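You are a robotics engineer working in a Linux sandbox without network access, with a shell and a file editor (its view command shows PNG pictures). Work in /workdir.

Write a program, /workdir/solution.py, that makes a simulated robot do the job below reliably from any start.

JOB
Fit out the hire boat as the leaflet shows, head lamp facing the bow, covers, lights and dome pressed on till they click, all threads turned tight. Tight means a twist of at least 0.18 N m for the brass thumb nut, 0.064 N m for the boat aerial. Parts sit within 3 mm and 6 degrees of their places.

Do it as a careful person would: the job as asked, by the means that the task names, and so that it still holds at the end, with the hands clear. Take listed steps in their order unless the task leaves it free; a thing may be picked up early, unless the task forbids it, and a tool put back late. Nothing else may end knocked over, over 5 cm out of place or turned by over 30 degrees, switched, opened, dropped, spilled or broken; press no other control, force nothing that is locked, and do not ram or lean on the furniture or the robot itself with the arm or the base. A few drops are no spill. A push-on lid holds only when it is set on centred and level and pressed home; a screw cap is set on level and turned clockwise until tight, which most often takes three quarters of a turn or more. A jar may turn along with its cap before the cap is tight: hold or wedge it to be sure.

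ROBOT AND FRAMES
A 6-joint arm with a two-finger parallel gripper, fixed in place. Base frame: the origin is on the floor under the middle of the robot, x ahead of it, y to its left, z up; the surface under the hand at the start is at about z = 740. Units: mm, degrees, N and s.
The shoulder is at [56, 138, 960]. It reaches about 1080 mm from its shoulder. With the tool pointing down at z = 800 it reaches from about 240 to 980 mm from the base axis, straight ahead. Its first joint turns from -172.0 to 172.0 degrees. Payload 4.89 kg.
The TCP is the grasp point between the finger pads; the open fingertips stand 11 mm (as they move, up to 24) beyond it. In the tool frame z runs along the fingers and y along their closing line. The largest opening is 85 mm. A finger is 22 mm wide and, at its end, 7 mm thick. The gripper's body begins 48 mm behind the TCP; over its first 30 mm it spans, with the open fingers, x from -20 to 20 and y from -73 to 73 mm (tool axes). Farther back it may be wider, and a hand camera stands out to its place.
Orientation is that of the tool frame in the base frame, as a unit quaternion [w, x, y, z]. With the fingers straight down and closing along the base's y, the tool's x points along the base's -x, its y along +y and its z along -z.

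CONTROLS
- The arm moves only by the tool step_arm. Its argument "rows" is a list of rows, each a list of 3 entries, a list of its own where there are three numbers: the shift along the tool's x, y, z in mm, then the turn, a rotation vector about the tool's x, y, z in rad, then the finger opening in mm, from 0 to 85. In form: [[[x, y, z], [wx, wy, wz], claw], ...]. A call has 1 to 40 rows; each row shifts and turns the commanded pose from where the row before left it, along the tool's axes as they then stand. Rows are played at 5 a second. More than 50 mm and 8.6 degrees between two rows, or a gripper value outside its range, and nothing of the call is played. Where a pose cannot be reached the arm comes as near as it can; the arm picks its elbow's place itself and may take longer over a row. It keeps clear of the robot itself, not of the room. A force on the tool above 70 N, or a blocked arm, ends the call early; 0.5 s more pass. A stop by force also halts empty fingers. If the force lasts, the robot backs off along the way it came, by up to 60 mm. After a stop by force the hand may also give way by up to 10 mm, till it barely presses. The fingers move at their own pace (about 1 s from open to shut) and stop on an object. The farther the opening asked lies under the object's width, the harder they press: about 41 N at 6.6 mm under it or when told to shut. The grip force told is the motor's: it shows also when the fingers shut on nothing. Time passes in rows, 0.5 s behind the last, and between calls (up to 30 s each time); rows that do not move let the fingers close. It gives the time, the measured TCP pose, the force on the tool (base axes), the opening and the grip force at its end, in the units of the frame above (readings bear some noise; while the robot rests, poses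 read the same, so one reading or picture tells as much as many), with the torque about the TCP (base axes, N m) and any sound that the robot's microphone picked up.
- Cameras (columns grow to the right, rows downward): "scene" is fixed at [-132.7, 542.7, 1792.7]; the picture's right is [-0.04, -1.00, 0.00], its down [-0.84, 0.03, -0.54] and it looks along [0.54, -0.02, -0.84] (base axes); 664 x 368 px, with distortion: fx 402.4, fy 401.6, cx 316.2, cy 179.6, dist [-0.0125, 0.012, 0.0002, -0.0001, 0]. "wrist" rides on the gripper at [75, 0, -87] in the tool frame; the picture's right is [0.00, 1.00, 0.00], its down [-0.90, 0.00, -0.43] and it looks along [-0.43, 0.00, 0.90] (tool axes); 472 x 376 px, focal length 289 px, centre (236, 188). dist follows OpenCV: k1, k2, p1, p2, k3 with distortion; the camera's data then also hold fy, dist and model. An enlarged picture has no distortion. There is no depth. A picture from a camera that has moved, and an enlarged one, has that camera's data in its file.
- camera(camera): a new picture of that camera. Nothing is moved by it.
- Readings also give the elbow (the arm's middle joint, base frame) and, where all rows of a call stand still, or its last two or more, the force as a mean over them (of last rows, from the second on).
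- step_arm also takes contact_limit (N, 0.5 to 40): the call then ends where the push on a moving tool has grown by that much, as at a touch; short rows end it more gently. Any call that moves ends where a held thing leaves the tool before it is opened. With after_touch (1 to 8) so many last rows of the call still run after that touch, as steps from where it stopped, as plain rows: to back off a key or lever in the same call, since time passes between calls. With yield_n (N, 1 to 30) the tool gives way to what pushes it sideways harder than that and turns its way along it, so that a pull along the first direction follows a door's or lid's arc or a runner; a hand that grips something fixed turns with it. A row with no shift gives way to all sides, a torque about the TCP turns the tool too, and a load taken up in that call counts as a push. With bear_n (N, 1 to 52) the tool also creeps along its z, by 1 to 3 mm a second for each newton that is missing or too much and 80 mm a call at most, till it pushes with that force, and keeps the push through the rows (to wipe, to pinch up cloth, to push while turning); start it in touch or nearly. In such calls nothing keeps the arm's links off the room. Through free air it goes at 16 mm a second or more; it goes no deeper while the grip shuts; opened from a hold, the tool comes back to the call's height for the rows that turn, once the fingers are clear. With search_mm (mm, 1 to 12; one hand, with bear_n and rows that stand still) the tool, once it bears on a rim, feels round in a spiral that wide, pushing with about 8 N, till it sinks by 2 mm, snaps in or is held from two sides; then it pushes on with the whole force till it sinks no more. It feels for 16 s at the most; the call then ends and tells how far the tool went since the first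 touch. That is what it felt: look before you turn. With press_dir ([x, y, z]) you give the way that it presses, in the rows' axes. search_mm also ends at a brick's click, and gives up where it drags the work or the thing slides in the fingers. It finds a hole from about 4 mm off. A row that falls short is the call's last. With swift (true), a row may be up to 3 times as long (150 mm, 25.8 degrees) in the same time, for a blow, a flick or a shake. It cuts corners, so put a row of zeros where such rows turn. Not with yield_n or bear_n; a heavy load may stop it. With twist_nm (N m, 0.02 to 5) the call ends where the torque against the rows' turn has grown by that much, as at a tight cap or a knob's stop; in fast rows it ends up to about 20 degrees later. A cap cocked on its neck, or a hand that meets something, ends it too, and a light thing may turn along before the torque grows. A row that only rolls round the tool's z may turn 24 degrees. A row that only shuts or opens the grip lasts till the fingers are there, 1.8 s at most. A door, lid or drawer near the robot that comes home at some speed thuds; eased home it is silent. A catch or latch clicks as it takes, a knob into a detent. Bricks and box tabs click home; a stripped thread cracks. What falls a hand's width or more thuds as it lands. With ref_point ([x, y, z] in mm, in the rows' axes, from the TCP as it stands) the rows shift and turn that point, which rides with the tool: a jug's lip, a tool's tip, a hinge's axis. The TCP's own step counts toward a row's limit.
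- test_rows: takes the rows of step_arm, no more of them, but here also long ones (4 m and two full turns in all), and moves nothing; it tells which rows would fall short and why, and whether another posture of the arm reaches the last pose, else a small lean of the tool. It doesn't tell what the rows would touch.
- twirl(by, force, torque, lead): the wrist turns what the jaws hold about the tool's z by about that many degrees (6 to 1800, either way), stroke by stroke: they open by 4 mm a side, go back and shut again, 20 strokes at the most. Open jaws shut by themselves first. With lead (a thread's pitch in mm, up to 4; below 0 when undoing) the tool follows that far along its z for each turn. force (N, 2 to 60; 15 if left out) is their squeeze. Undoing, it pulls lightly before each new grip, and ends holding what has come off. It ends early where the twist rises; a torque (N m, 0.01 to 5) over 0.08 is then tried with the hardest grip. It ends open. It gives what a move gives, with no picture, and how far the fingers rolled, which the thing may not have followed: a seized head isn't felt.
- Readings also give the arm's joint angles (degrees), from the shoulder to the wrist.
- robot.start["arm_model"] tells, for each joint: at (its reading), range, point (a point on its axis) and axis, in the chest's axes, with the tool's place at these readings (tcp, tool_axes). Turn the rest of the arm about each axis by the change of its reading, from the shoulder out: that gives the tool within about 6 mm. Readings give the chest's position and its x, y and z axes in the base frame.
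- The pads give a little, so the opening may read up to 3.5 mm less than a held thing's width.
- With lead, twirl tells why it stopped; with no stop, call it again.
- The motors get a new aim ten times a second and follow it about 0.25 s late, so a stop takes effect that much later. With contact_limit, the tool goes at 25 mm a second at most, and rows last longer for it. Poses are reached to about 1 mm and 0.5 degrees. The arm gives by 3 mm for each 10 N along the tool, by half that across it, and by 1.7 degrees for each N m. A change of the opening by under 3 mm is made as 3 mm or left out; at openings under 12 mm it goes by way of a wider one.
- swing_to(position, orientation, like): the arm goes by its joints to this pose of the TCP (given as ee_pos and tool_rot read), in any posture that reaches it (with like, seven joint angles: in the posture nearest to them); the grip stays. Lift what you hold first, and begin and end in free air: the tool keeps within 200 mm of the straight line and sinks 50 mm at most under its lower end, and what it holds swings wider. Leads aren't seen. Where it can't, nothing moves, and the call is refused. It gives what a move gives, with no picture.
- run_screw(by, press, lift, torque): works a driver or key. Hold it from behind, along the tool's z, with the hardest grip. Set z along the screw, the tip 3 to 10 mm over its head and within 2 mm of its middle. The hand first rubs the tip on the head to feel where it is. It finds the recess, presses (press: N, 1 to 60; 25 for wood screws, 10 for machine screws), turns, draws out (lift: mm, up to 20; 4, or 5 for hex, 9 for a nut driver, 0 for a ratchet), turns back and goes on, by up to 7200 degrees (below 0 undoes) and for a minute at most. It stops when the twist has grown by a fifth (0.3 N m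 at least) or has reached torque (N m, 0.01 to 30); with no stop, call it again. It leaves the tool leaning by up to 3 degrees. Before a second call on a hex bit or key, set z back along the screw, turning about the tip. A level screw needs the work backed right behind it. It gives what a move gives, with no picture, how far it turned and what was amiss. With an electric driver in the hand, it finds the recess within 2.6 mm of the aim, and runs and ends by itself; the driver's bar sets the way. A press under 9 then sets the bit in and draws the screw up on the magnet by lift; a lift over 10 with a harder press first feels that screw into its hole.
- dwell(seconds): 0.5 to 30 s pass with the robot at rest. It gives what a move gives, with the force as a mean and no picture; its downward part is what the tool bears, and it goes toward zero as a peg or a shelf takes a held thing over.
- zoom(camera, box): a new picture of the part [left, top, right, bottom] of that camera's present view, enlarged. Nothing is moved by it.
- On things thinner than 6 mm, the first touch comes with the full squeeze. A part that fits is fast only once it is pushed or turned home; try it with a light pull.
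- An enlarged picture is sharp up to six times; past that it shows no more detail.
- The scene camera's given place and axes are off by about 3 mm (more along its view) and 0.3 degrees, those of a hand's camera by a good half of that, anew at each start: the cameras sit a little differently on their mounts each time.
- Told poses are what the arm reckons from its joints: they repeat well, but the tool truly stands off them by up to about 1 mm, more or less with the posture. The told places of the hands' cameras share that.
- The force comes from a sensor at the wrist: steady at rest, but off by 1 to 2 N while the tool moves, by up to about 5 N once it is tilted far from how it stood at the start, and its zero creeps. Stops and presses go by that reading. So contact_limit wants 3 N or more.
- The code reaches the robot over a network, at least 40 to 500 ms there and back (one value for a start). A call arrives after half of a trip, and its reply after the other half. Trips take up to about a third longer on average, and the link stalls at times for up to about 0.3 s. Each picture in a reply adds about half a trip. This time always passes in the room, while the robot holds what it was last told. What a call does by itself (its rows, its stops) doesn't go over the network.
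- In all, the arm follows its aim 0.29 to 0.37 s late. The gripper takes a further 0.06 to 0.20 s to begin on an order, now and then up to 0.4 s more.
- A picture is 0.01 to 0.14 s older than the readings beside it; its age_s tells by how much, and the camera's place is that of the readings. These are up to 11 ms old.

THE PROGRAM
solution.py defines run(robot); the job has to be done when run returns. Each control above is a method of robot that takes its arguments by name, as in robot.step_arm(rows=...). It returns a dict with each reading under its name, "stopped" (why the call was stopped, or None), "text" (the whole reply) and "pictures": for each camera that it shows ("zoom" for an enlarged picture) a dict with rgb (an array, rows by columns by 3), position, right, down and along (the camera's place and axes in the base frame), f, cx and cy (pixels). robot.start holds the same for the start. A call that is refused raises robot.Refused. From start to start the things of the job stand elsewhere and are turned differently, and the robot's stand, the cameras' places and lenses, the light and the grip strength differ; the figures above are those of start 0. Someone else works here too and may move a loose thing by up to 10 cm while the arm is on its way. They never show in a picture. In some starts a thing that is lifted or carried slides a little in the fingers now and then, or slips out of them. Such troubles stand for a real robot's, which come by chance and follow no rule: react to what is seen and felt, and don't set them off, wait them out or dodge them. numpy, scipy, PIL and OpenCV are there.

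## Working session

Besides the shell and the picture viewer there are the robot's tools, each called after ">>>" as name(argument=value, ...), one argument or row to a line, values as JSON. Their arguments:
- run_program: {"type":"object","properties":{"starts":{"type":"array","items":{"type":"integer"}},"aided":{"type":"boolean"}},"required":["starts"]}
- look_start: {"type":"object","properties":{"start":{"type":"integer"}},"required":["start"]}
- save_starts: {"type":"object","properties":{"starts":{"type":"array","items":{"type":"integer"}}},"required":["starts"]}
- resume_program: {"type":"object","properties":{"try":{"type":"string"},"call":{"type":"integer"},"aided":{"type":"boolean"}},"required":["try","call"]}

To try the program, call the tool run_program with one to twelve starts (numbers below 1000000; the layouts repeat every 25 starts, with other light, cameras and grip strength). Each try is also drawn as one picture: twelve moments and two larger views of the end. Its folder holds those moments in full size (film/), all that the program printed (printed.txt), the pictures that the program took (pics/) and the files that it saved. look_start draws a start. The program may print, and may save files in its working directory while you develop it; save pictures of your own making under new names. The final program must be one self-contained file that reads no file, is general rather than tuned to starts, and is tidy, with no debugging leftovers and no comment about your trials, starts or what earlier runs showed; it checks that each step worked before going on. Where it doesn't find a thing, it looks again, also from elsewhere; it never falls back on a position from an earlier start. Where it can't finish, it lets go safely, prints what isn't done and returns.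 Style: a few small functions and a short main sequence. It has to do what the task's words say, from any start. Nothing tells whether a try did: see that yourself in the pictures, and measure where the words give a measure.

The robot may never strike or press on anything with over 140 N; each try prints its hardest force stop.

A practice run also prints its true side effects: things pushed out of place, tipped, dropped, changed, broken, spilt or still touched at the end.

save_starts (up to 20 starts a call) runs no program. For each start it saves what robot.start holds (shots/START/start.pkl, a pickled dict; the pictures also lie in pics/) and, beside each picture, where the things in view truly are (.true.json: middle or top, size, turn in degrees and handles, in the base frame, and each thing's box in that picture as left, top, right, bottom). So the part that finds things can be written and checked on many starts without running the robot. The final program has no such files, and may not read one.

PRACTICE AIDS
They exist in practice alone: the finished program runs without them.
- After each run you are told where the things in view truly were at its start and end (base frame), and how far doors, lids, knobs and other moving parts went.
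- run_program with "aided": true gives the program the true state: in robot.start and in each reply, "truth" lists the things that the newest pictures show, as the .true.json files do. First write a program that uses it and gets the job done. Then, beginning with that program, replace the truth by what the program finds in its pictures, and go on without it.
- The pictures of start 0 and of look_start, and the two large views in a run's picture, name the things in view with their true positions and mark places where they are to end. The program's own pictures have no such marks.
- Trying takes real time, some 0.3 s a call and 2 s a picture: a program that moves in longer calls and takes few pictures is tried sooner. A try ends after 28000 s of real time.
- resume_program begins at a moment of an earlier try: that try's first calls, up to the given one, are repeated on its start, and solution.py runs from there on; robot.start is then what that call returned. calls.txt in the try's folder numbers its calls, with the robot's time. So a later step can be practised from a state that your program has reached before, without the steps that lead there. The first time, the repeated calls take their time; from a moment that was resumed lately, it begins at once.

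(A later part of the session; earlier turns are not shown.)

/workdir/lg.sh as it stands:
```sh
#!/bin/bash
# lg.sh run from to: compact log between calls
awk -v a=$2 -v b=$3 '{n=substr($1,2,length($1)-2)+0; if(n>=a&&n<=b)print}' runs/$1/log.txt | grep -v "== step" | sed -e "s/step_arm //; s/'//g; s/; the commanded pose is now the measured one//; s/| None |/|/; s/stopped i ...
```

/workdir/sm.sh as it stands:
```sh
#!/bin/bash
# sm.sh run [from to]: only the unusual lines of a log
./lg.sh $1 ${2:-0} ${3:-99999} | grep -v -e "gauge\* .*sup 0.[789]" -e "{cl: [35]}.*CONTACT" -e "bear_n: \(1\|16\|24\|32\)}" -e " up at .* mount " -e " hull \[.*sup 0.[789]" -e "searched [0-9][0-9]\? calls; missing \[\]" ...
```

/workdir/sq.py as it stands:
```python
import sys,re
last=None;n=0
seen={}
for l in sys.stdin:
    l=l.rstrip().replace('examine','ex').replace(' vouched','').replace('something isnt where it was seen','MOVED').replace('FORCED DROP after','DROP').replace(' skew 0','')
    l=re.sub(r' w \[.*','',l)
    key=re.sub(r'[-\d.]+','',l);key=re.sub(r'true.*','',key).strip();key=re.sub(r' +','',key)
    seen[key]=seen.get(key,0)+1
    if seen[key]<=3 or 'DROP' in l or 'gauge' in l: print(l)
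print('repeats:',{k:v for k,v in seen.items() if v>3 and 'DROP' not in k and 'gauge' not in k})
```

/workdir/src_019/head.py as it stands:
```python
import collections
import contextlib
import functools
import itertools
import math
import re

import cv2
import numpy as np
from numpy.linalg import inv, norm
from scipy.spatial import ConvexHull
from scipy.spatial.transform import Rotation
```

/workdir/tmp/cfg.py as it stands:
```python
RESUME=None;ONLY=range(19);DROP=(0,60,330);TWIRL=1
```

```bash
cd /workdir; ls runs | grep 019; diff -r src src_019 && echo same; for s in 75 79 83 85 101 102 103 105 106 107 109 111; do echo "=== $s"; ./sm.sh 019_start$s | grep -v -e twirl -e "gauge \[.*sup 0.[6-9]" -e " ex.* like 0.[5-9]" -e "examine.* like 0.[5-9]" -e SANK -e haul -e " right " -e survey -e "lamp kept" -e "{cl: 5}" -e "search_mm: 3.5} dz=-\?[01]\." | python3 sq.py | cut -c1-120; done
```

```text
019_start101
019_start102
019_start103
019_start105
019_start106
019_start107
019_start109
019_start111
019_start75
019_start79
019_start83
019_start85
same
=== 75
[296] {bear_n: 10} dz=4.1 w 45.6 |
[494] seated? True 8
[891] {bear_n: 30} dz=19.4 w 0.0 |
[892] {bear_n: 42} dz=18.5 w 0.0 | heard: snap
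[898] end
repeats: {}
=== 79
[294] {bear_n: 10} dz=5.1 w 45.3 |
[317] !! pick the fingers met something
[817] {bear_n: 30} dz=19.8 w 0.0 |
[818] {bear_n: 42} dz=18.9 w 0.0 | heard: snap
[824] end
repeats: {}
=== 83
[106] {} w 10.9 | row 6: the held thing left the tool |
[106] !! pick SLIP
[170] {} w 0.0 | row 30: the held thing left the tool | heard: thud, thud
[170] !! park SLIP
[370] {bear_n: 10} dz=2.1 w 45.6 |
[404] {bear_n: 10} dz=6.4 w 45.9 |
[419] cowl up at [544. 343. 741.] drag
[521] {} w 0.0 | row 6: the held thing left the tool |
[521] !! pick SLIP
[778] {} w 0.0 | row 26: the held thing left the tool | heard: thud
[778] !! park SLIP
[973] overview [-3.9 -4.2 0.5] sup 0.75 3
[985] {} w 0.0 | row 4: the held thing left the tool |
[1030] end
repeats: {}
=== 85
[196] {} w 0.0 | row 10: the held thing left the tool | heard: thud
[268] {bear_n: 10} dz=1.8 w 46.0 |
[310] {bear_n: 10} dz=6.1 w 46.0 |
[313] {bear_n: 10, search_mm: 3.5} dz=2.7 w 46.0 | went: [1.3, 0.6, -3.6]
[513] {} w 0.0 | row 5: the held thing left the tool |
[513] !! pick SLIP
[542] gauge* [-2.6 -0.2 2.9 1.3 -0. -0. ] sup 0.69 w 2.8
[573] {} w 0.0 | row 5: the held thing left the tool |
[712] !! pick the fingers did not close on it
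[835] confirm [ 0. -1.3 -0.6 -4. 0. -0.1] like 0.78
[969] end
repeats: {}
=== 101
[315] {bear_n: 10} dz=4.9 w 45.3 |
[329] cowl up at [369. 369. 741.] drag
[641] !! confirm MOVED
[762] confirm [ 0. 2.6 -0.9 8.5 -0. 0.1] like 0.57
[900] end
repeats: {}
=== 102
[46] ex aerial NOT THERE [437.7 437.5 834. ] n4 like 0.13
[59] ex aerial NOT THERE [457.7 419.4 834. ] n4 like 0.10
[72] ex aerial NOT THERE [479.3 408.5 834. ] n4 like 0.13
[154] searched 123 calls; missing []
[199] {} w 1.6 | row 6: the held thing left the tool |
[199] !! pick SLIP
[261] {} w 0.0 | row 5: the held thing left the tool |
[261] !! pick SLIP
[377] !! pick the fingers did not close on it
[395] ex drive motor up off 1 n4 like 0.41 true d1 tilt0
[517] {bear_n: 10} dz=5.7 w 45.6 |
[520] {bear_n: 10, search_mm: 3.5} dz=2.3 w 45.6 | went: [0.6, -0.4, -3.5]
[777] overview [ 0.9 -0.3 0.3] sup 0.59 3
[792] hull [-0.5 1. 1.1 0. 0. -0.3] sup 0.62
[813] overview [-0.2 -0.5 0.1] sup 0.60 3
[817] confirm [-0. -0.2 3.3 -0.7 -0. -0. ] like 0.32
[823] !! pick the fingers did not close on it
[826] overview [ 0.2 -0.1 0.2] sup 0.65 3
[889] {} w 0.0 | row 16: the held thing left the tool | heard: thud
[921] gauge* [ 0.9 -1.4 0.5 -0.8 0. 60. ] sup 0.68 w 33.2
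[1110] {bear_n: 10, search_mm: 3.5} dz=6.6 w 22.9 | went: [-1.0, -1.6, -2.6]
[1133] {} w 1.6 | row 6: the held thing left the tool |
[1133] !! pick SLIP
[1167] hull [12.4 7.1 -0.6 -0.1 -0. 0.4] sup 0.50
[1171] hull [ 2. -0.7 0.1 0.1 -0. -0.1] sup 0.56
[1193] end
repeats: {'[]exaerialNOTTHERE[]nlike': 8, '[]overview[]sup': 11, '[]hull[]sup': 4}
=== 103
[316] {bear_n: 10} dz=8.5 w 45.6 |
[319] {bear_n: 10, search_mm: 3.5} dz=2.9 w 45.2 | went: [0.1, -0.9, -5.7]
[547] gauge* [-1. 0.4 1.6 -0. 0. -0. ] sup 0.62 w 49.8
[863] {bear_n: 30} dz=18.6 w 0.0 |
[864] {bear_n: 42} dz=17.8 w 0.0 | heard: snap
[870] end
repeats: {}
=== 105
[38] !! confirm MOVED
[337] {bear_n: 10} dz=1.9 w 45.5 |
[348] cowl up at [474. 304. 741.] drag
[656] !! confirm MOVED
[787] hull [ 1. 0. 0.2 -0. 0.1 0. ] sup 0.69
[900] hull [ 0.3 -0.6 -0.5 -0. 0. 0.2] sup 0.68
[903] {bear_n: 10, search_mm: 3.5} dz=7.1 w 22.8 | went: [1.0, -1.9, -2.7]
[916] {bear_n: 30} dz=23.9 w 0.0 | heard: snap
[958] end
repeats: {}
=== 106
[260] {bear_n: 10} dz=1.7 w 45.6 | heard: snap
[303] overview [ 1.5 3.4 -0. ] sup 0.87 3
[318] !! relocate the hull isnt where it was seen
[525] seated? True 8
[540] {} w 0.0 | row 16: the held thing left the tool | heard: thud
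[603] confirm [ 3.6 1.2 0. 0. 0. -0.5] like 0.90
[809] confirm [-0. 0.6 3.3 -3. -0. -0. ] like 0.82
[947] end
repeats: {}
=== 107
[180] hull [ 0.2 0.8 -0. -0. -0. 0. ] sup 0.68
[276] !! pick the fingers did not close on it
[320] {bear_n: 10} dz=5.9 w 45.2 |
[323] {bear_n: 10, search_mm: 3.5} dz=3.0 w 45.2 | went: [0.1, 1.9, -3.5]
[337] overview [ 0.3 -4.1 0. ] sup 0.87 3
[437] {bear_n: 10} dz=2.6 w 24.1 |
[595] overview [4.4 3. 0.1] sup 0.80 3
[644] hull [ 1. 0.1 -0.5 0. -0. 0.3] sup 0.68
[648] hull [-0.3 0. -0.1 0.1 0.1 -0.1] sup 0.58
[741] !! confirm MOVED
[819] {bear_n: 10, search_mm: 3.5} dz=6.8 w 22.8 | went: [-1.7, 2.1, -2.4]
[872] {bear_n: 30} dz=17.8 w 0.0 | heard: snap
[878] end
repeats: {'[]hull[]sup': 6}
=== 109
[280] !! pick the fingers did not close on it
[352] hull [-1. -0.5 1.3 -0. 0.1 -0.2] sup 0.68
[367] {bear_n: 10} dz=5.3 w 45.4 |
[382] cowl up at [383. 421. 741.] drag
[571] gauge [-0.1 0. 0.1 -0. 0. -0. ] sup 0.58 w 7.7
[575] gauge [ 0.2 -0. -0.5 0. -0. 0. ] sup 0.57 w 7.7
[601] seated? True 8
[678] !! confirm MOVED
[709] hull [ 0.4 1.4 0.5 -0. 0.1 -0.1] sup 0.64
[730] confirm [-0.1 2.4 5.3 13.5 -0. 0.2] like 0.31
[736] !! pick the fingers did not close on it
[803] hull [-0.2 0.9 0.1 -0.1 0.1 -0. ] sup 0.67
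[831] !! confirm MOVED
[946] end
repeats: {}
=== 111
[64] power pack up at [1093. 264. 741.] drag
[320] {bear_n: 10} dz=4.4 w 46.0 |
[333] cowl up at [376. 391. 741.] drag
[828] {bear_n: 10, search_mm: 3.5} dz=4.7 w 22.9 | went: [-1.6, -1.3, -2.3]
[870] end
repeats: {}
```

```bash
cd /workdir; ls; wc -l src/*.py; cat build.sh; cat mk.sh
```

```text
base0.py
build.sh
c1.py
c2.py
c3.py
c4.py
c5.py
c6.py
c7.py
dbg.py
dev.py
e1.py
e2.py
e3.py
e4.py
ed.py
lg.sh
lib.py
m1.py
m2.py
m3.py
m4.py
m5.py
m6.py
meas.py
mfit.py
mfit2.py
mk.sh
mont.py
p1.py
p2.py
p3.py
p4.py
pics
runs
shots
sm.sh
solution.py
sq.py
src
src_013
src_016
src_017
src_018
src_019
st.py
start0
t1.py
t2.py
t3.py
t4.py
t5.py
t6.py
t7.py
t8.py
t9.py
tmp
u1.py
u2.py
u3.py
u4.py
u5.py
u6.py
u7.py
u8.py
v1.py
w1.py
w2.py
w3.py
w4.py
w5.py
w6.py
w7.py
w8.py
x1.py
y1.py
y10.py
y11.py
y12.py
y13.py
y14.py
y15.py
y16.py
y2.py
y3.py
y4.py
y5.py
y6.py
y7.py
y8.py
y9.py
  173 src/a_geom.py
  159 src/b_models.py
   58 src/c_hand.py
  290 src/d_see.py
  146 src/e_arm.py
  196 src/f_world.py
  245 src/g_plan.py
  332 src/h_work.py
   14 src/head.py
 1613 total
#!/bin/bash
# build.sh extra...: solution.py from the sources plus extra files
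cd /workdir; python3 - "$@" <<'P'
import sys,glob
fs=sorted(glob.glob('src/[a-z]_*.py'))+sys.argv[1:]
open('solution.py','w').write(open('src/head.py').read()+'\n\n'.join(open(f).read() for f in fs))
P
python3 -c "import ast;ast.parse(open('/workdir/solution.py').read())"
#!/bin/bash
# mk.sh [only] [try step]: development build
cd /workdir; L=${1:-range(19)}; R=None
if [ -n "$2" ]; then C=$(grep "== step $3 begins" runs/$2/log.txt | sed 's/.*call //'); R="('$2',$3,$C)"; echo "resume $2 call $C"; fi
echo "RESUME=$R;ONLY=$L;DROP=${DROP:-(0,60,330)};TWIRL=${TWIRL:-1}" > tmp/cfg.py; ./build.sh dbg.py tmp/cfg.py
```

```bash
cd /workdir; cat src/head.py src/a_geom.py src/b_models.py src/c_hand.py
```

```text
import collections
import contextlib
import functools
import itertools
import math
import re

import cv2
import numpy as np
from numpy.linalg import inv, norm
from scipy.spatial import ConvexHull
from scipy.spatial.transform import Rotation


# ---------------------------------------------------------------- geometry

FAR = 25.0


def pose(rotation=np.eye(3), position=(0, 0, 0)):
    T = np.eye(4)
    T[:3, :3], T[:3, 3] = rotation, position
    return T


def shift(x, y, z):
    return pose(position=(x, y, z))


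def turn(axis, degrees):
    i, j = {"x": (1, 2), "y": (2, 0), "z": (0, 1)}[axis]
    c, s = math.cos(math.radians(degrees)), math.sin(math.radians(degrees))
    T = np.eye(4)
    T[i, i], T[i, j], T[j, i], T[j, j] = c, -s, s, c
    return T


def nudge(d):
    """Pose from a shift in mm and a rotation vector in degrees."""
    return pose(cv2.Rodrigues(np.radians(np.array(d[3:], float)))[0], d[:3])


def between(A, B):
    """The nudge that leads from pose A to pose B, in A's axes."""
    D = inv(A) @ B
    return np.r_[D[:3, 3], Rotation.from_matrix(D[:3, :3]).as_rotvec(degrees=True)]


def about(point, rotation):
    return shift(*point) @ rotation @ shift(*-np.asarray(point))


def moved(T, points):
    return np.asarray(points, float) @ T[:3, :3].T + T[:3, 3]


def heading(vector):
    return math.degrees(math.atan2(vector[1], vector[0]))


def wrap(degrees):
    return (degrees + 180) % 360 - 180


def rect(x, y, length, width, z):
    return np.array([(x + i * length / 2, y + j * width / 2, z) for i, j in ((1, 1), (-1, 1), (-1, -1), (1, -1))])


def ring(x, y, radius, z, sides=36):
    a = (np.arange(sides) + 0.5) * 2 * np.pi / sides
    return np.c_[x + radius * np.cos(a), y + radius * np.sin(a), np.full(sides, z)]


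def box(x, y, length, width, z0, z1):
    return np.r_[rect(x, y, length, width, z0), rect(x, y, length, width, z1)]


def lathe(x, y, *profile, sides=36):
    return np.vstack([ring(x, y, radius, z, sides) for radius, z in profile])


def within(points, low, high):
    return points[((points > low) & (points < high)).all(1)]


class Solid:
    """The convex hull of some points."""

    def __init__(self, points):
        self.corners = np.asarray(points, float)
        self.hull = ConvexHull(self.corners)
        self.planes = np.unique(self.hull.equations.round(5), axis=0)
        self.low, self.high = self.corners.min(0), self.corners.max(0)
        self.middle = (self.low + self.high) / 2
        self.radius = norm(self.corners - self.middle, axis=1).max()

    def heights(self, points):
        return points @ self.planes[:, :3].T + self.planes[:, 3]

    def edges(self):
        """Rows of both ends and the normals of the two faces that meet there."""
        normals = self.hull.equations[:, :3]
        return [(*self.corners[np.delete(self.hull.simplices[i], k)], normals[i], normals[j])
                for i, neighbours in enumerate(self.hull.neighbors) for k, j in enumerate(neighbours)
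                if j > i and normals[i] @ normals[j] < 0.9999]


class Shape:
    """A union of convex solids with flat marks on it, and points along all its edges."""

    def __init__(self, solids, marks=(), spacing=1.5):
        self.solids = [Solid(points) for points in solids]
        self.corners = np.vstack(solids)
        self.low, self.high = self.corners.min(0), self.corners.max(0)
        self.middle = (self.low + self.high) / 2
        self.radius = norm(self.corners - self.middle, axis=1).max()
        edges = [edge for solid in self.solids for edge in solid.edges()]
        for loop in marks:
            normal = np.cross(loop[1] - loop[0], loop[2] - loop[1])
            edges += [(a, b, normal / norm(normal), normal / norm(normal)) for a, b in zip(loop, np.roll(loop, -1, 0))]
        a, b, left, right = np.array(edges).transpose(1, 0, 2)
        length = norm(b - a, axis=1)
        count = np.maximum(1, np.round(length / spacing)).astype(int)
        edge = np.repeat(np.arange(len(a)), count)
        along = np.concatenate([(np.arange(n) + 0.5) / n for n in count])
        self.points = a[edge] + (b - a)[edge] * along[:, None]
        self.tangents, self.left, self.right = ((b - a) / length[:, None])[edge], left[edge], right[edge]
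        bend = (self.left * self.right).sum(1)
        self.sharp = (bend < 0.6) | (bend > 0.99999)
        self.sparse = self.points[np.unique(np.round(self.points / 3), axis=0, return_index=True)[1]]

    def skin(self, count):
        """Points spread evenly over the outer surface, their normals, and the area that each stands for."""
        faces = np.vstack([solid.corners[solid.hull.simplices] for solid in self.solids])
        normals = np.vstack([solid.hull.equations[:, :3] for solid in self.solids])
        area = norm(np.cross(faces[:, 1] - faces[:, 0], faces[:, 2] - faces[:, 0]), axis=1)
        face = np.searchsorted(np.cumsum(area), (np.arange(count) + 0.5) / count * area.sum())
        a, b = (np.arange(1, count + 1) * ratio % 1 for ratio in (0.754878, 0.56984))
        a, b = np.where(a + b > 1, (1 - a, 1 - b), (a, b))
        points = np.einsum("kn,nkj->nj", [1 - a - b, a, b], faces[face])
        outer = np.all([solid.heights(points + 0.2 * normals[face]).max(1) > 0 for solid in self.solids], 0)
        return points[outer], normals[face][outer], area.sum() / 2 / count

    def blocks(self, points, eye, margin=0.0):
        """Which of the points are hidden from the eye by this shape, grown by the margin."""
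        hidden = np.zeros(len(points), bool)
        rays = points - eye
        rays = rays / norm(rays, axis=1)[:, None]
        for solid in self.solids:
            sight = solid.middle - eye
            near = np.flatnonzero(~hidden & (sight @ sight - (rays @ sight) ** 2 < (solid.radius + abs(margin)) ** 2))
            if len(near):
                heights = solid.heights(points[near]) - margin
                rate = solid.heights(eye) - margin - heights + 1e-9
                cross = -heights / rate
                hidden[near] = np.where(rate < 0, cross, 0).max(1) < np.where(rate > 0, cross, 1).min(1)
        return hidden

    def distance(self, points):
        """How near the nearest of the points comes (FAR at the most, below 0 inside)."""
        points, nearest = within(points, self.low - FAR, self.high + FAR), FAR
        for solid in self.solids if len(points) else ():
            near = within(points, solid.low - FAR, solid.high + FAR)
            if len(near):
                nearest = min(nearest, solid.heights(near).max(1).min())
        return nearest

    def edges_seen(self, eye):
        """Points and tangents of the outline, creases and marks as seen from the eye."""
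        rays = eye - self.points
        left, right = (rays * self.left).sum(1) > 0, (rays * self.right).sum(1) > 0
        chosen = np.flatnonzero((left != right) | (left & self.sharp))
        if len(self.solids) > 1:
            chosen = chosen[~self.blocks(self.points[chosen], eye, -0.2)]
        return self.points[chosen], self.tangents[chosen]


def bottom(shape, T):
    return moved(T, shape.corners)[:, 2].min()


def gap(a, A, b, B):
    """The clearance between shape a at pose A and shape b at pose B."""
    if norm(moved(A, a.middle) - moved(B, b.middle)) > a.radius + b.radius + FAR:
        return FAR
    D = inv(B) @ A
    return min(b.distance(moved(D, a.sparse)), a.distance(moved(inv(D), b.sparse)))
# ---------------------------------------------------------------- the kit

BENCH, DECK = 740.6, 85.0
PORT = [(-225, 105), (125, 105), (159.5, 96.1), (190.2, 75.8), (212.3, 47.2), (225, 15.8)]
OUTLINE = np.array([(x, side * y, 0) for x, y in PORT for side in (1, -1)])


def peg(x, y, radius, z0, z1, chamfer):
    return lathe(x, y, (radius, z0), (radius, z1 - chamfer), (radius - chamfer, z1), sides=24)


def prism(outline, z0, z1):
    return np.r_[outline + (0, 0, z0), outline + (0, 0, z1)]


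FITTINGS = [*(peg(x, 0, 3, -1, 90, 1.2) for x in (55, -115)),
            *(peg(-178, y, 19.1, -1, 8, 1.5) for y in (-68, 68)),
            *(peg(90, y, 4.6, -1, 11, 1.3) for y in (-72, 72)),
            np.r_[box(178, 0, 11.8, 11.8, -1, 10.2), rect(178, 0, 8.8, 8.8, 11.7)],
            peg(-207, 0, 3, -1, 14, 1.2)]
HULL_TOP = Shape([prism(OUTLINE, -0.3, 0), *FITTINGS],
                 [*(rect(-30, y, 128.4, 48.4, 0) for y in (-69, 69)),
                  *(rect(x, 0, 71.2, 37.2, 0) for x in (8, -68)),
                  rect(-147, 0, 37.2, 27.2, 0), rect(83, 0, 27.2, 37.2, 0),
                  *(ring(90, y, 16, 0) for y in (-72, 72))], spacing=2.5)
PONTOON = np.r_[rect(-52, 68, 346, 36, -DECK), box(-45, 68, 360, 66, -66, -35), rect(162, 62, 2, 28, -63), rect(195, 55, 2, 10, -35)]
HULL = Shape([prism(OUTLINE, -20, 0), prism(OUTLINE * (1.018, 1.03, 1), -36, -12), PONTOON, PONTOON * (1, -1, 1),
              *(box(-228, y, 18, 40, -DECK, -40) for y in (-68, 68)), *FITTINGS], spacing=4)
LEAN = shift(0, 0, 5) @ turn("x", 60)
LEAFLET = Shape([np.r_[moved(LEAN, rect(0, 153, 426, 306, 0)), rect(0, 100, 426, 204, 0)]], spacing=4)


# Bounds of log(red / green), log(blue / green) and log(brightness).
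COLOURS = {"wood": ((0.12, -0.44, 0), (0.3, -0.18, 9)), "olive": ((-0.2, -0.48, 0), (0.05, -0.17, 9)),
           "light": ((-0.09, -0.19, 4.55), (0.15, 0.14, 9)), "dark": ((-0.09, -0.18, 0), (0.16, 0.12, 5.1)),
           "metal": ((-0.09, -0.19, 0), (0.16, 0.14, 9)), "brass": ((0.06, -3, 0), (0.46, -0.47, 9)),
           "yellow": ((0.06, -4, 0), (0.48, -0.7, 9)), "orange": ((0.42, -3, 0), (1, -0.38, 9)),
           "red": ((0.5, -0.38, 0), (3, 0.2, 9)), "purple": ((0.14, 0.08, 0), (0.9, 2, 9)),
           "blue": ((-2, 0.14, 0), (0.04, 2, 9)), "green": ((-3, -2, 0), (-0.22, 0, 9)), "gilt": ((0, -0.6, 0), (0.22, -0.18, 9)), "any": ((-9, -9, 0), (9, 9, 9))}


TOPPLED = [turn("y", 90), turn("x", 90), turn("x", 180), turn("y", -90), turn("x", -90)]


class Kind:
    """A sort of thing: its shape (z up and x forward when mounted), colours, symmetry and grips.

    inlays are further colours, each with the region that has it. period is the turn about z after
    which the thing looks the same, 0 for a round one. holds are the places to grip it,
    best first. bulk is the room that the thing takes, where that isn't its shape.
    """

    def __init__(self, name, shape, colour, inlays=(), period=180, holds=(), rest=np.eye(4), bulk=None):
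        self.name, self.shape, self.colour, self.period, self.holds, self.rest = name, shape, colour, period, holds, rest
        self.bulk = bulk or shape
        self.skin, self.normals, self.patch = shape.skin(500)
        self.paint = np.full(len(self.skin), colour, object)
        for inlay, region in inlays:
            self.paint[Solid(region).heights(self.skin).max(1) < 0] = inlay

    def resting(self, rotation):
        """The pose in which it lies flat on z = 0, turned about so, with its middle over the origin."""
        planes = Solid(moved(rotation, self.shape.corners - self.shape.middle)).planes
        *normal, depth = min(planes[planes[:, 2] < -0.5], key=lambda plane: plane[3] / plane[2])
        flat = pose(Rotation.align_vectors([(0, 0, -1)], [normal])[0].as_matrix()) @ rotation
        return shift(0, 0, -depth) @ flat @ shift(*-self.shape.middle)

    def steady(self, rotation):
        length, width, height = np.ptp(moved(rotation, self.shape.corners), axis=0)
        return height < 2.7 * min(length, width)

    def landings(self):
        """The poses in which it may come to rest after a fall."""
        rotations = TOPPLED[:3:2] if self.period == 0 else TOPPLED[:3] if self.period == 180 else TOPPLED
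        return [self.resting(rotation) for rotation in [np.eye(4), *filter(self.steady, rotations)]]


def hold(x, y, z, width, bearing=0, slope=0):
    """A frame at that point whose y is the fingers' closing line, at that bearing and slope, and the width there."""
    return shift(x, y, z) @ turn("z", bearing) @ turn("x", slope), width


def end_holds(y, height):
    """Holds from foot to top near a side, for a part that lies on the other side."""
    return [hold(0, side * y, height / 2, height, slope=90) for side in (1, -1)]


def block(length, width, height, chamfer):
    return np.r_[rect(0, 0, length - 2 * chamfer, width - 2 * chamfer, 0), box(0, 0, length, width, chamfer, height)]


def side_light(colour):
    band = lathe(0, 0, (11.65, 0), (11.65, 4.2), sides=24)
    body = lathe(0, 0, (11.5, 4.2), (11.45, 19.4), (10.4, 24.5), (7.35, 28), (4, 29), sides=24)
    return Kind(colour + " light", Shape([band, body], [ring(0, 0, 4.65, 0)[::-1]]), colour,
                [("dark", box(0, 0, 30, 30, 0.1, 4.3))], 0, [hold(0, 0, 16, 23)], turn("y", 90))


BOAT = Kind("hull", HULL_TOP, "olive", period=360, bulk=HULL)
CARD = Kind("leaflet", Shape([moved(LEAN, box(0, 153, 426, 306, -1, 0)), box(0, 105, 426, 198, 0, 1)],
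                             [moved(LEAN, rect(0, 153, 412, 294, 0))], 4), "light", period=360)
PACK = Kind("power pack", Shape([block(69.7, 35.8, 46, 2)], [rect(0, 0, 50.4, 26.4, 46)]),
            "blue", [("light", box(0, 0, 50.4, 26.4, 45, 47))], 180,
            [*(hold(x, 0, 37, 36) for x in (0, -18, 18)), hold(0, 0, 37, 70, 90), hold(0, 0, 23, 70, 90), hold(0, 0, 23, 36), *end_holds(9, 46)])
CONTROLLER = Kind("speed controller", Shape([block(26, 36, 33.6, 2), box(0, 0, 23.7, 32, 33, 40.3)]), "purple", (), 180,
                  [*(hold(0, 0, z, *across) for z in (32, 20) for across in ((36, 0), (26, 90))), *end_holds(5, 40.3)])
RECEIVER = Kind("radio receiver", Shape([block(35.7, 25.8, 40, 2)], [rect(0, 0, 26, 18.7, 40)]),
                "orange", [("dark", box(0, 0, 26, 18.7, 39, 41))], 180,
                [*(hold(0, 0, z, *across) for z in (33, 20) for across in ((26, 0), (36, 90))), *end_holds(4, 40)])
MOTOR = Kind("drive motor", Shape([lathe(0, 0, (13, 0), (14.05, 1), (14.05, 39.7)), lathe(0, 0, (14.05, 15.8), (14.05, 31.8)),
                                   lathe(0, 0, (13.4, 39.7), (13.3, 44.5)), lathe(0, 0, (3.6, 44), (3.6, 47.7), sides=24)]),
             "metal", [("any", box(0, 0, 30, 30, -1, 1)), ("gilt", box(0, 0, 30, 30, 15.6, 32)), ("dark", box(0, 0, 30, 30, 39.7, 45))],
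             0, [hold(0, 0, z, 28) for z in (42, 26)])
COVER = Kind("motor cover", Shape([lathe(0, 0, (22.9, 0), (22.9, 37.5)), lathe(0, 0, (22.4, 37.5), (19, 39), (10, 40))], [ring(0, 0, 19.5, 0)[::-1]]),
             "metal", [("light", box(0, 0, 50, 50, 37.6, 41))], 0, [hold(0, 0, z, 46) for z in (26, 16)])
COWL = Kind("cowl", Shape([np.r_[box(5, 0, 300, 54, 0, 9), rect(-5.5, 0, 279, 54, 32)], peg(-126, 0, 4.6, 31, 42, 1.3)],
                          [ring(x, 0, 4.1, 32) for x in (85, -85)], 2), "dark", (), 360, [hold(x, 0, 19, 54) for x in (-10, -25, 10)])
HANDLE = Kind("handle", Shape([box(0, 0, 196, 23.8, 32, 42), *(lathe(x, 0, (10.7, 0), (10.7, 33), sides=24) for x in (-85, 85))],
                              [rect(0, 0, 100, 23.8, 42), *(ring(x, 0, 4.4, 42) for x in (-85, 85))]),
              "dark", [("metal", box(x, 0, 50, 30, -1, 43)) for x in (-75, 75)], 180,
              [*(hold(x, 0, 37, 24) for x in (-10, -25, 15)), *(hold(x, 0, 10.5, 21.4, 90) for x in (-85, 85)),
               hold(0, 0, 37, 10, slope=90)])
NUT = Kind("thumb nut", Shape([lathe(0, 0, (14.4, 4.6), (14.4, 17)), lathe(0, 0, (8, 0), (8, 5))],
                              [ring(0, 0, 3.25, 17), ring(0, 0, 3.6, 0)[::-1]]),
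           "brass", (), 0, [hold(0, 0, z, 29.3) for z in (16, 9)])
AERIAL = Kind("aerial", Shape([lathe(0, 0, (12.1, 0), (11.9, 16), (9.2, 20.7), sides=24),
                               lathe(0, 0, (9.2, 20), (8.9, 69), (3.6, 82), sides=24),
                               lathe(0, 0, (3.6, 80), (3.2, 147), sides=12),
                               lathe(0, 0, (3.2, 146), (4.4, 150), (4.4, 153), (2.4, 155), sides=12)]),
              "dark", [("any", box(0, 0, 30, 30, -1, 20.5))], 0, [hold(0, 0, 112, 8), hold(0, 0, 45, 18)])
HOPPER = Kind("hopper", Shape([np.r_[rect(0, 0, 122, 44, 0), rect(0, 0, 129.4, 49.4, 55)]], [rect(0, 0, 124.4, 44.4, 55)]),
              "yellow", (), 180, [*(hold(0, 23 * n, 47, 2.9, 0, -2.8 * n) for n in (-1, 1)), hold(0, 0, 47, 49.4),
                                  *(hold(63 * n, 0, 47, 2.9, 90, 3.7 * n) for n in (-1, 1)), *end_holds(20, 55),
                                  *(hold(x, 0, z, 44 + z / 10) for x in (-52, 52) for z in (45, 10))],
              bulk=Shape([*(np.r_[rect(0, 20.8 * n, 122, 2.5, 0), rect(0, 23.5 * n, 129.4, 2.5, 55)] for n in (-1, 1)),
                          *(np.r_[rect(59.8 * n, 0, 2.5, 44, 0), rect(63.5 * n, 0, 2.5, 49.4, 55)] for n in (-1, 1)),
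                          box(0, 0, 122, 44, 0, 2.5)]))
LENSES = [moved(shift(0, y, 17.5) @ turn("y", 90), lathe(0, 0, (8.9, 14), (8.9, 15.7), sides=24)) for y in (-10, 10)]
LAMP = Kind("head lamp", Shape([box(0, 0, 29.5, 41.7, 0, 29.8), *LENSES], [rect(0, 0, 12.9, 12.9, 0)[::-1]]), "light",
            [("any", box(15, 0, 3, 38, 8, 27)), *(("brass", box(15.7, y, 1, 12, 11.5, 23.5)) for y in (-10, 10)),
             ("metal", box(0, 0, 13, 13, -1, 1))], 360, [hold(0, 0, 21, 42), hold(0, 0, 13, 42), hold(0, 0, 17, 31, 90), *end_holds(8, 30)])
GREEN, RED = side_light("green"), side_light("red")
DOME = Kind("dome", Shape([lathe(0, 0, (18.05, 0), (18.05, 15), (16, 19), (11, 21.6), (4, 22.3))], [ring(0, 0, 4.7, 0)[::-1]]),
            "light", (), 0, [hold(0, 0, z, 36) for z in (15, 8)])

# The leaflet's steps: the part, its seat on the hull, how far above the seat it first engages,
# how far above it it may come to bear before it is fixed, and how it is fixed.
Step = collections.namedtuple("Step", "kind seat entry slack click twist", defaults=(3, False, 0))
STEPS = [Step(PACK, (8, 0, -22), 22), Step(PACK, (-68, 0, -22), 22),
         Step(CONTROLLER, (83, 0, -16), 16), Step(RECEIVER, (-147, 0, -16), 16),
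         Step(MOTOR, (-178, 68, -16), 24), Step(MOTOR, (-178, -68, -16), 24),
         Step(COVER, (-178, 68, 0), 32, 4.5, click=True), Step(COVER, (-178, -68, 0), 32, 4.5, click=True),
         Step(COWL, (-30, 0, 0), 90, 4), Step(HANDLE, (-30, 0, 32.5), 58, 5.5),
         Step(NUT, (55, 0, 74.5), 16, 9.5, twist=0.18), Step(NUT, (-115, 0, 74.5), 16, 9.5, twist=0.18),
         Step(AERIAL, (-207, 0, 0), 14, 8.5, twist=0.064),
         Step(HOPPER, (-30, 69, -25), 25), Step(HOPPER, (-30, -69, -25), 25),
         Step(LAMP, (178, 0, 0), 12, 4.5, click=True),
         Step(GREEN, (90, -72, 0), 11, 9, click=True), Step(RED, (90, 72, 0), 11, 9, click=True),
         Step(DOME, (-156, 0, 32.5), 10, 9, click=True)]
# ---------------------------------------------------------------- the robot's body

DOWN = turn("y", 180)
CAMERA = shift(75.1, 0, -87.9) @ turn("y", -25.47) @ turn("z", 90)
JOINT_RANGE = np.array([(-107, 150), (-90, 108), (10, 145), (-62, 268), (-165, 165), (-173, 173)])
FOREARM = Shape([lathe(0, 7, (84, -76), (84, 76), (68, 392), sides=10),
                 moved(shift(0, 0, 392) @ turn("x", -90), lathe(0, 0, (68, -80), (68, 195), sides=10))], spacing=10)
WRIST = Shape([moved(turn("y", 90), lathe(0, 0, (60, -72), (60, 150), sides=10))], spacing=10)


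def fingertip(opening):
    """How far the fingertips stand beyond the TCP."""
    return math.sqrt(57.5 ** 2 - (opening / 2 - 5.5) ** 2) - 33


@functools.lru_cache(None)
def jaws(opening):
    """The fingers, their links and the palm in the tool frame, at an opening in whole mm."""
    tip, half = fingertip(opening), opening / 2
    elbow = 64 + 0.13 * opening
    finger = np.r_[rect(0, half + 3.7, 22, 7.4, tip), box(0, half + 7.5, 22, 15, tip - 38, tip - 11)]
    links = np.r_[rect(0, half + 9, 24, 18, tip - 38), box(0, half + 16, 40, 32, tip - 60, tip - 47),
                  box(0, elbow / 2 + 5, 40, elbow - 10, -100, -70)]
    return Shape([finger, finger * (1, -1, 1), links, links * (1, -1, 1), box(0, 0, 40, 84, -105, -48)], spacing=5)


@functools.lru_cache(None)
def hand(opening):
    """The whole gripper with its camera."""
    return Shape([*(solid.corners for solid in jaws(opening).solids),
                  lathe(0, 0, (40, -300), (40, -100), (28, -75), sides=10), box(-42, 0, 26, 32, -125, -78),
                  np.r_[moved(CAMERA, box(0, 0, 30, 28, -28, -6)), box(38, 0, 2, 20, -122, -108)]], spacing=5)


def arm_frames(q):
    """Poses of forearm, wrist and tool at the joint angles."""
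    forearm = shift(60, 0, 960) @ turn("z", q[0]) @ turn("y", q[1]) @ shift(0, 0, 425) @ turn("y", q[2])
    wrist = forearm @ shift(0, 134, 392) @ turn("y", -q[3])
    return forearm, wrist, wrist @ shift(100, 0, 0) @ turn("x", 90 - q[4]) @ DOWN @ shift(0, 0, 242) @ turn("z", q[5])


def joints_for(tool, slack=0):
    """Elbow-up joint angles for a tool pose, or None where it is out of reach."""
    centre = tool[:3, 3] - 242 * tool[:3, 2] - (60, 0, 960)
    if norm(centre[:2]) < 200:
        return None
    base = heading(centre) - math.degrees(math.asin(134 / norm(centre[:2])))
    (x, _, z), axis = moved(turn("z", -base), [centre, tool[:3, 2]])
    pitch = math.atan2(-axis[0], -axis[2])
    x, z = x - 100 * math.cos(pitch), z + 100 * math.sin(pitch)
    cosine = (x * x + z * z - 425 ** 2 - 392 ** 2) / (2 * 425 * 392)
    if abs(cosine) > 1:
        return None
    elbow = math.acos(cosine)
    shoulder = math.atan2(x, z) - math.atan2(392 * math.sin(elbow), 425 + 392 * cosine)
    q = np.r_[base, np.degrees([shoulder, elbow, shoulder + elbow - pitch, math.acos(np.clip(axis[1], -1, 1))]), 0]
    q[5] = heading(arm_frames(q)[2][:3, :3].T @ tool[:3, 0])
    return q if np.all((q > JOINT_RANGE[:, 0] - slack) & (q < JOINT_RANGE[:, 1] + slack)) else None
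```

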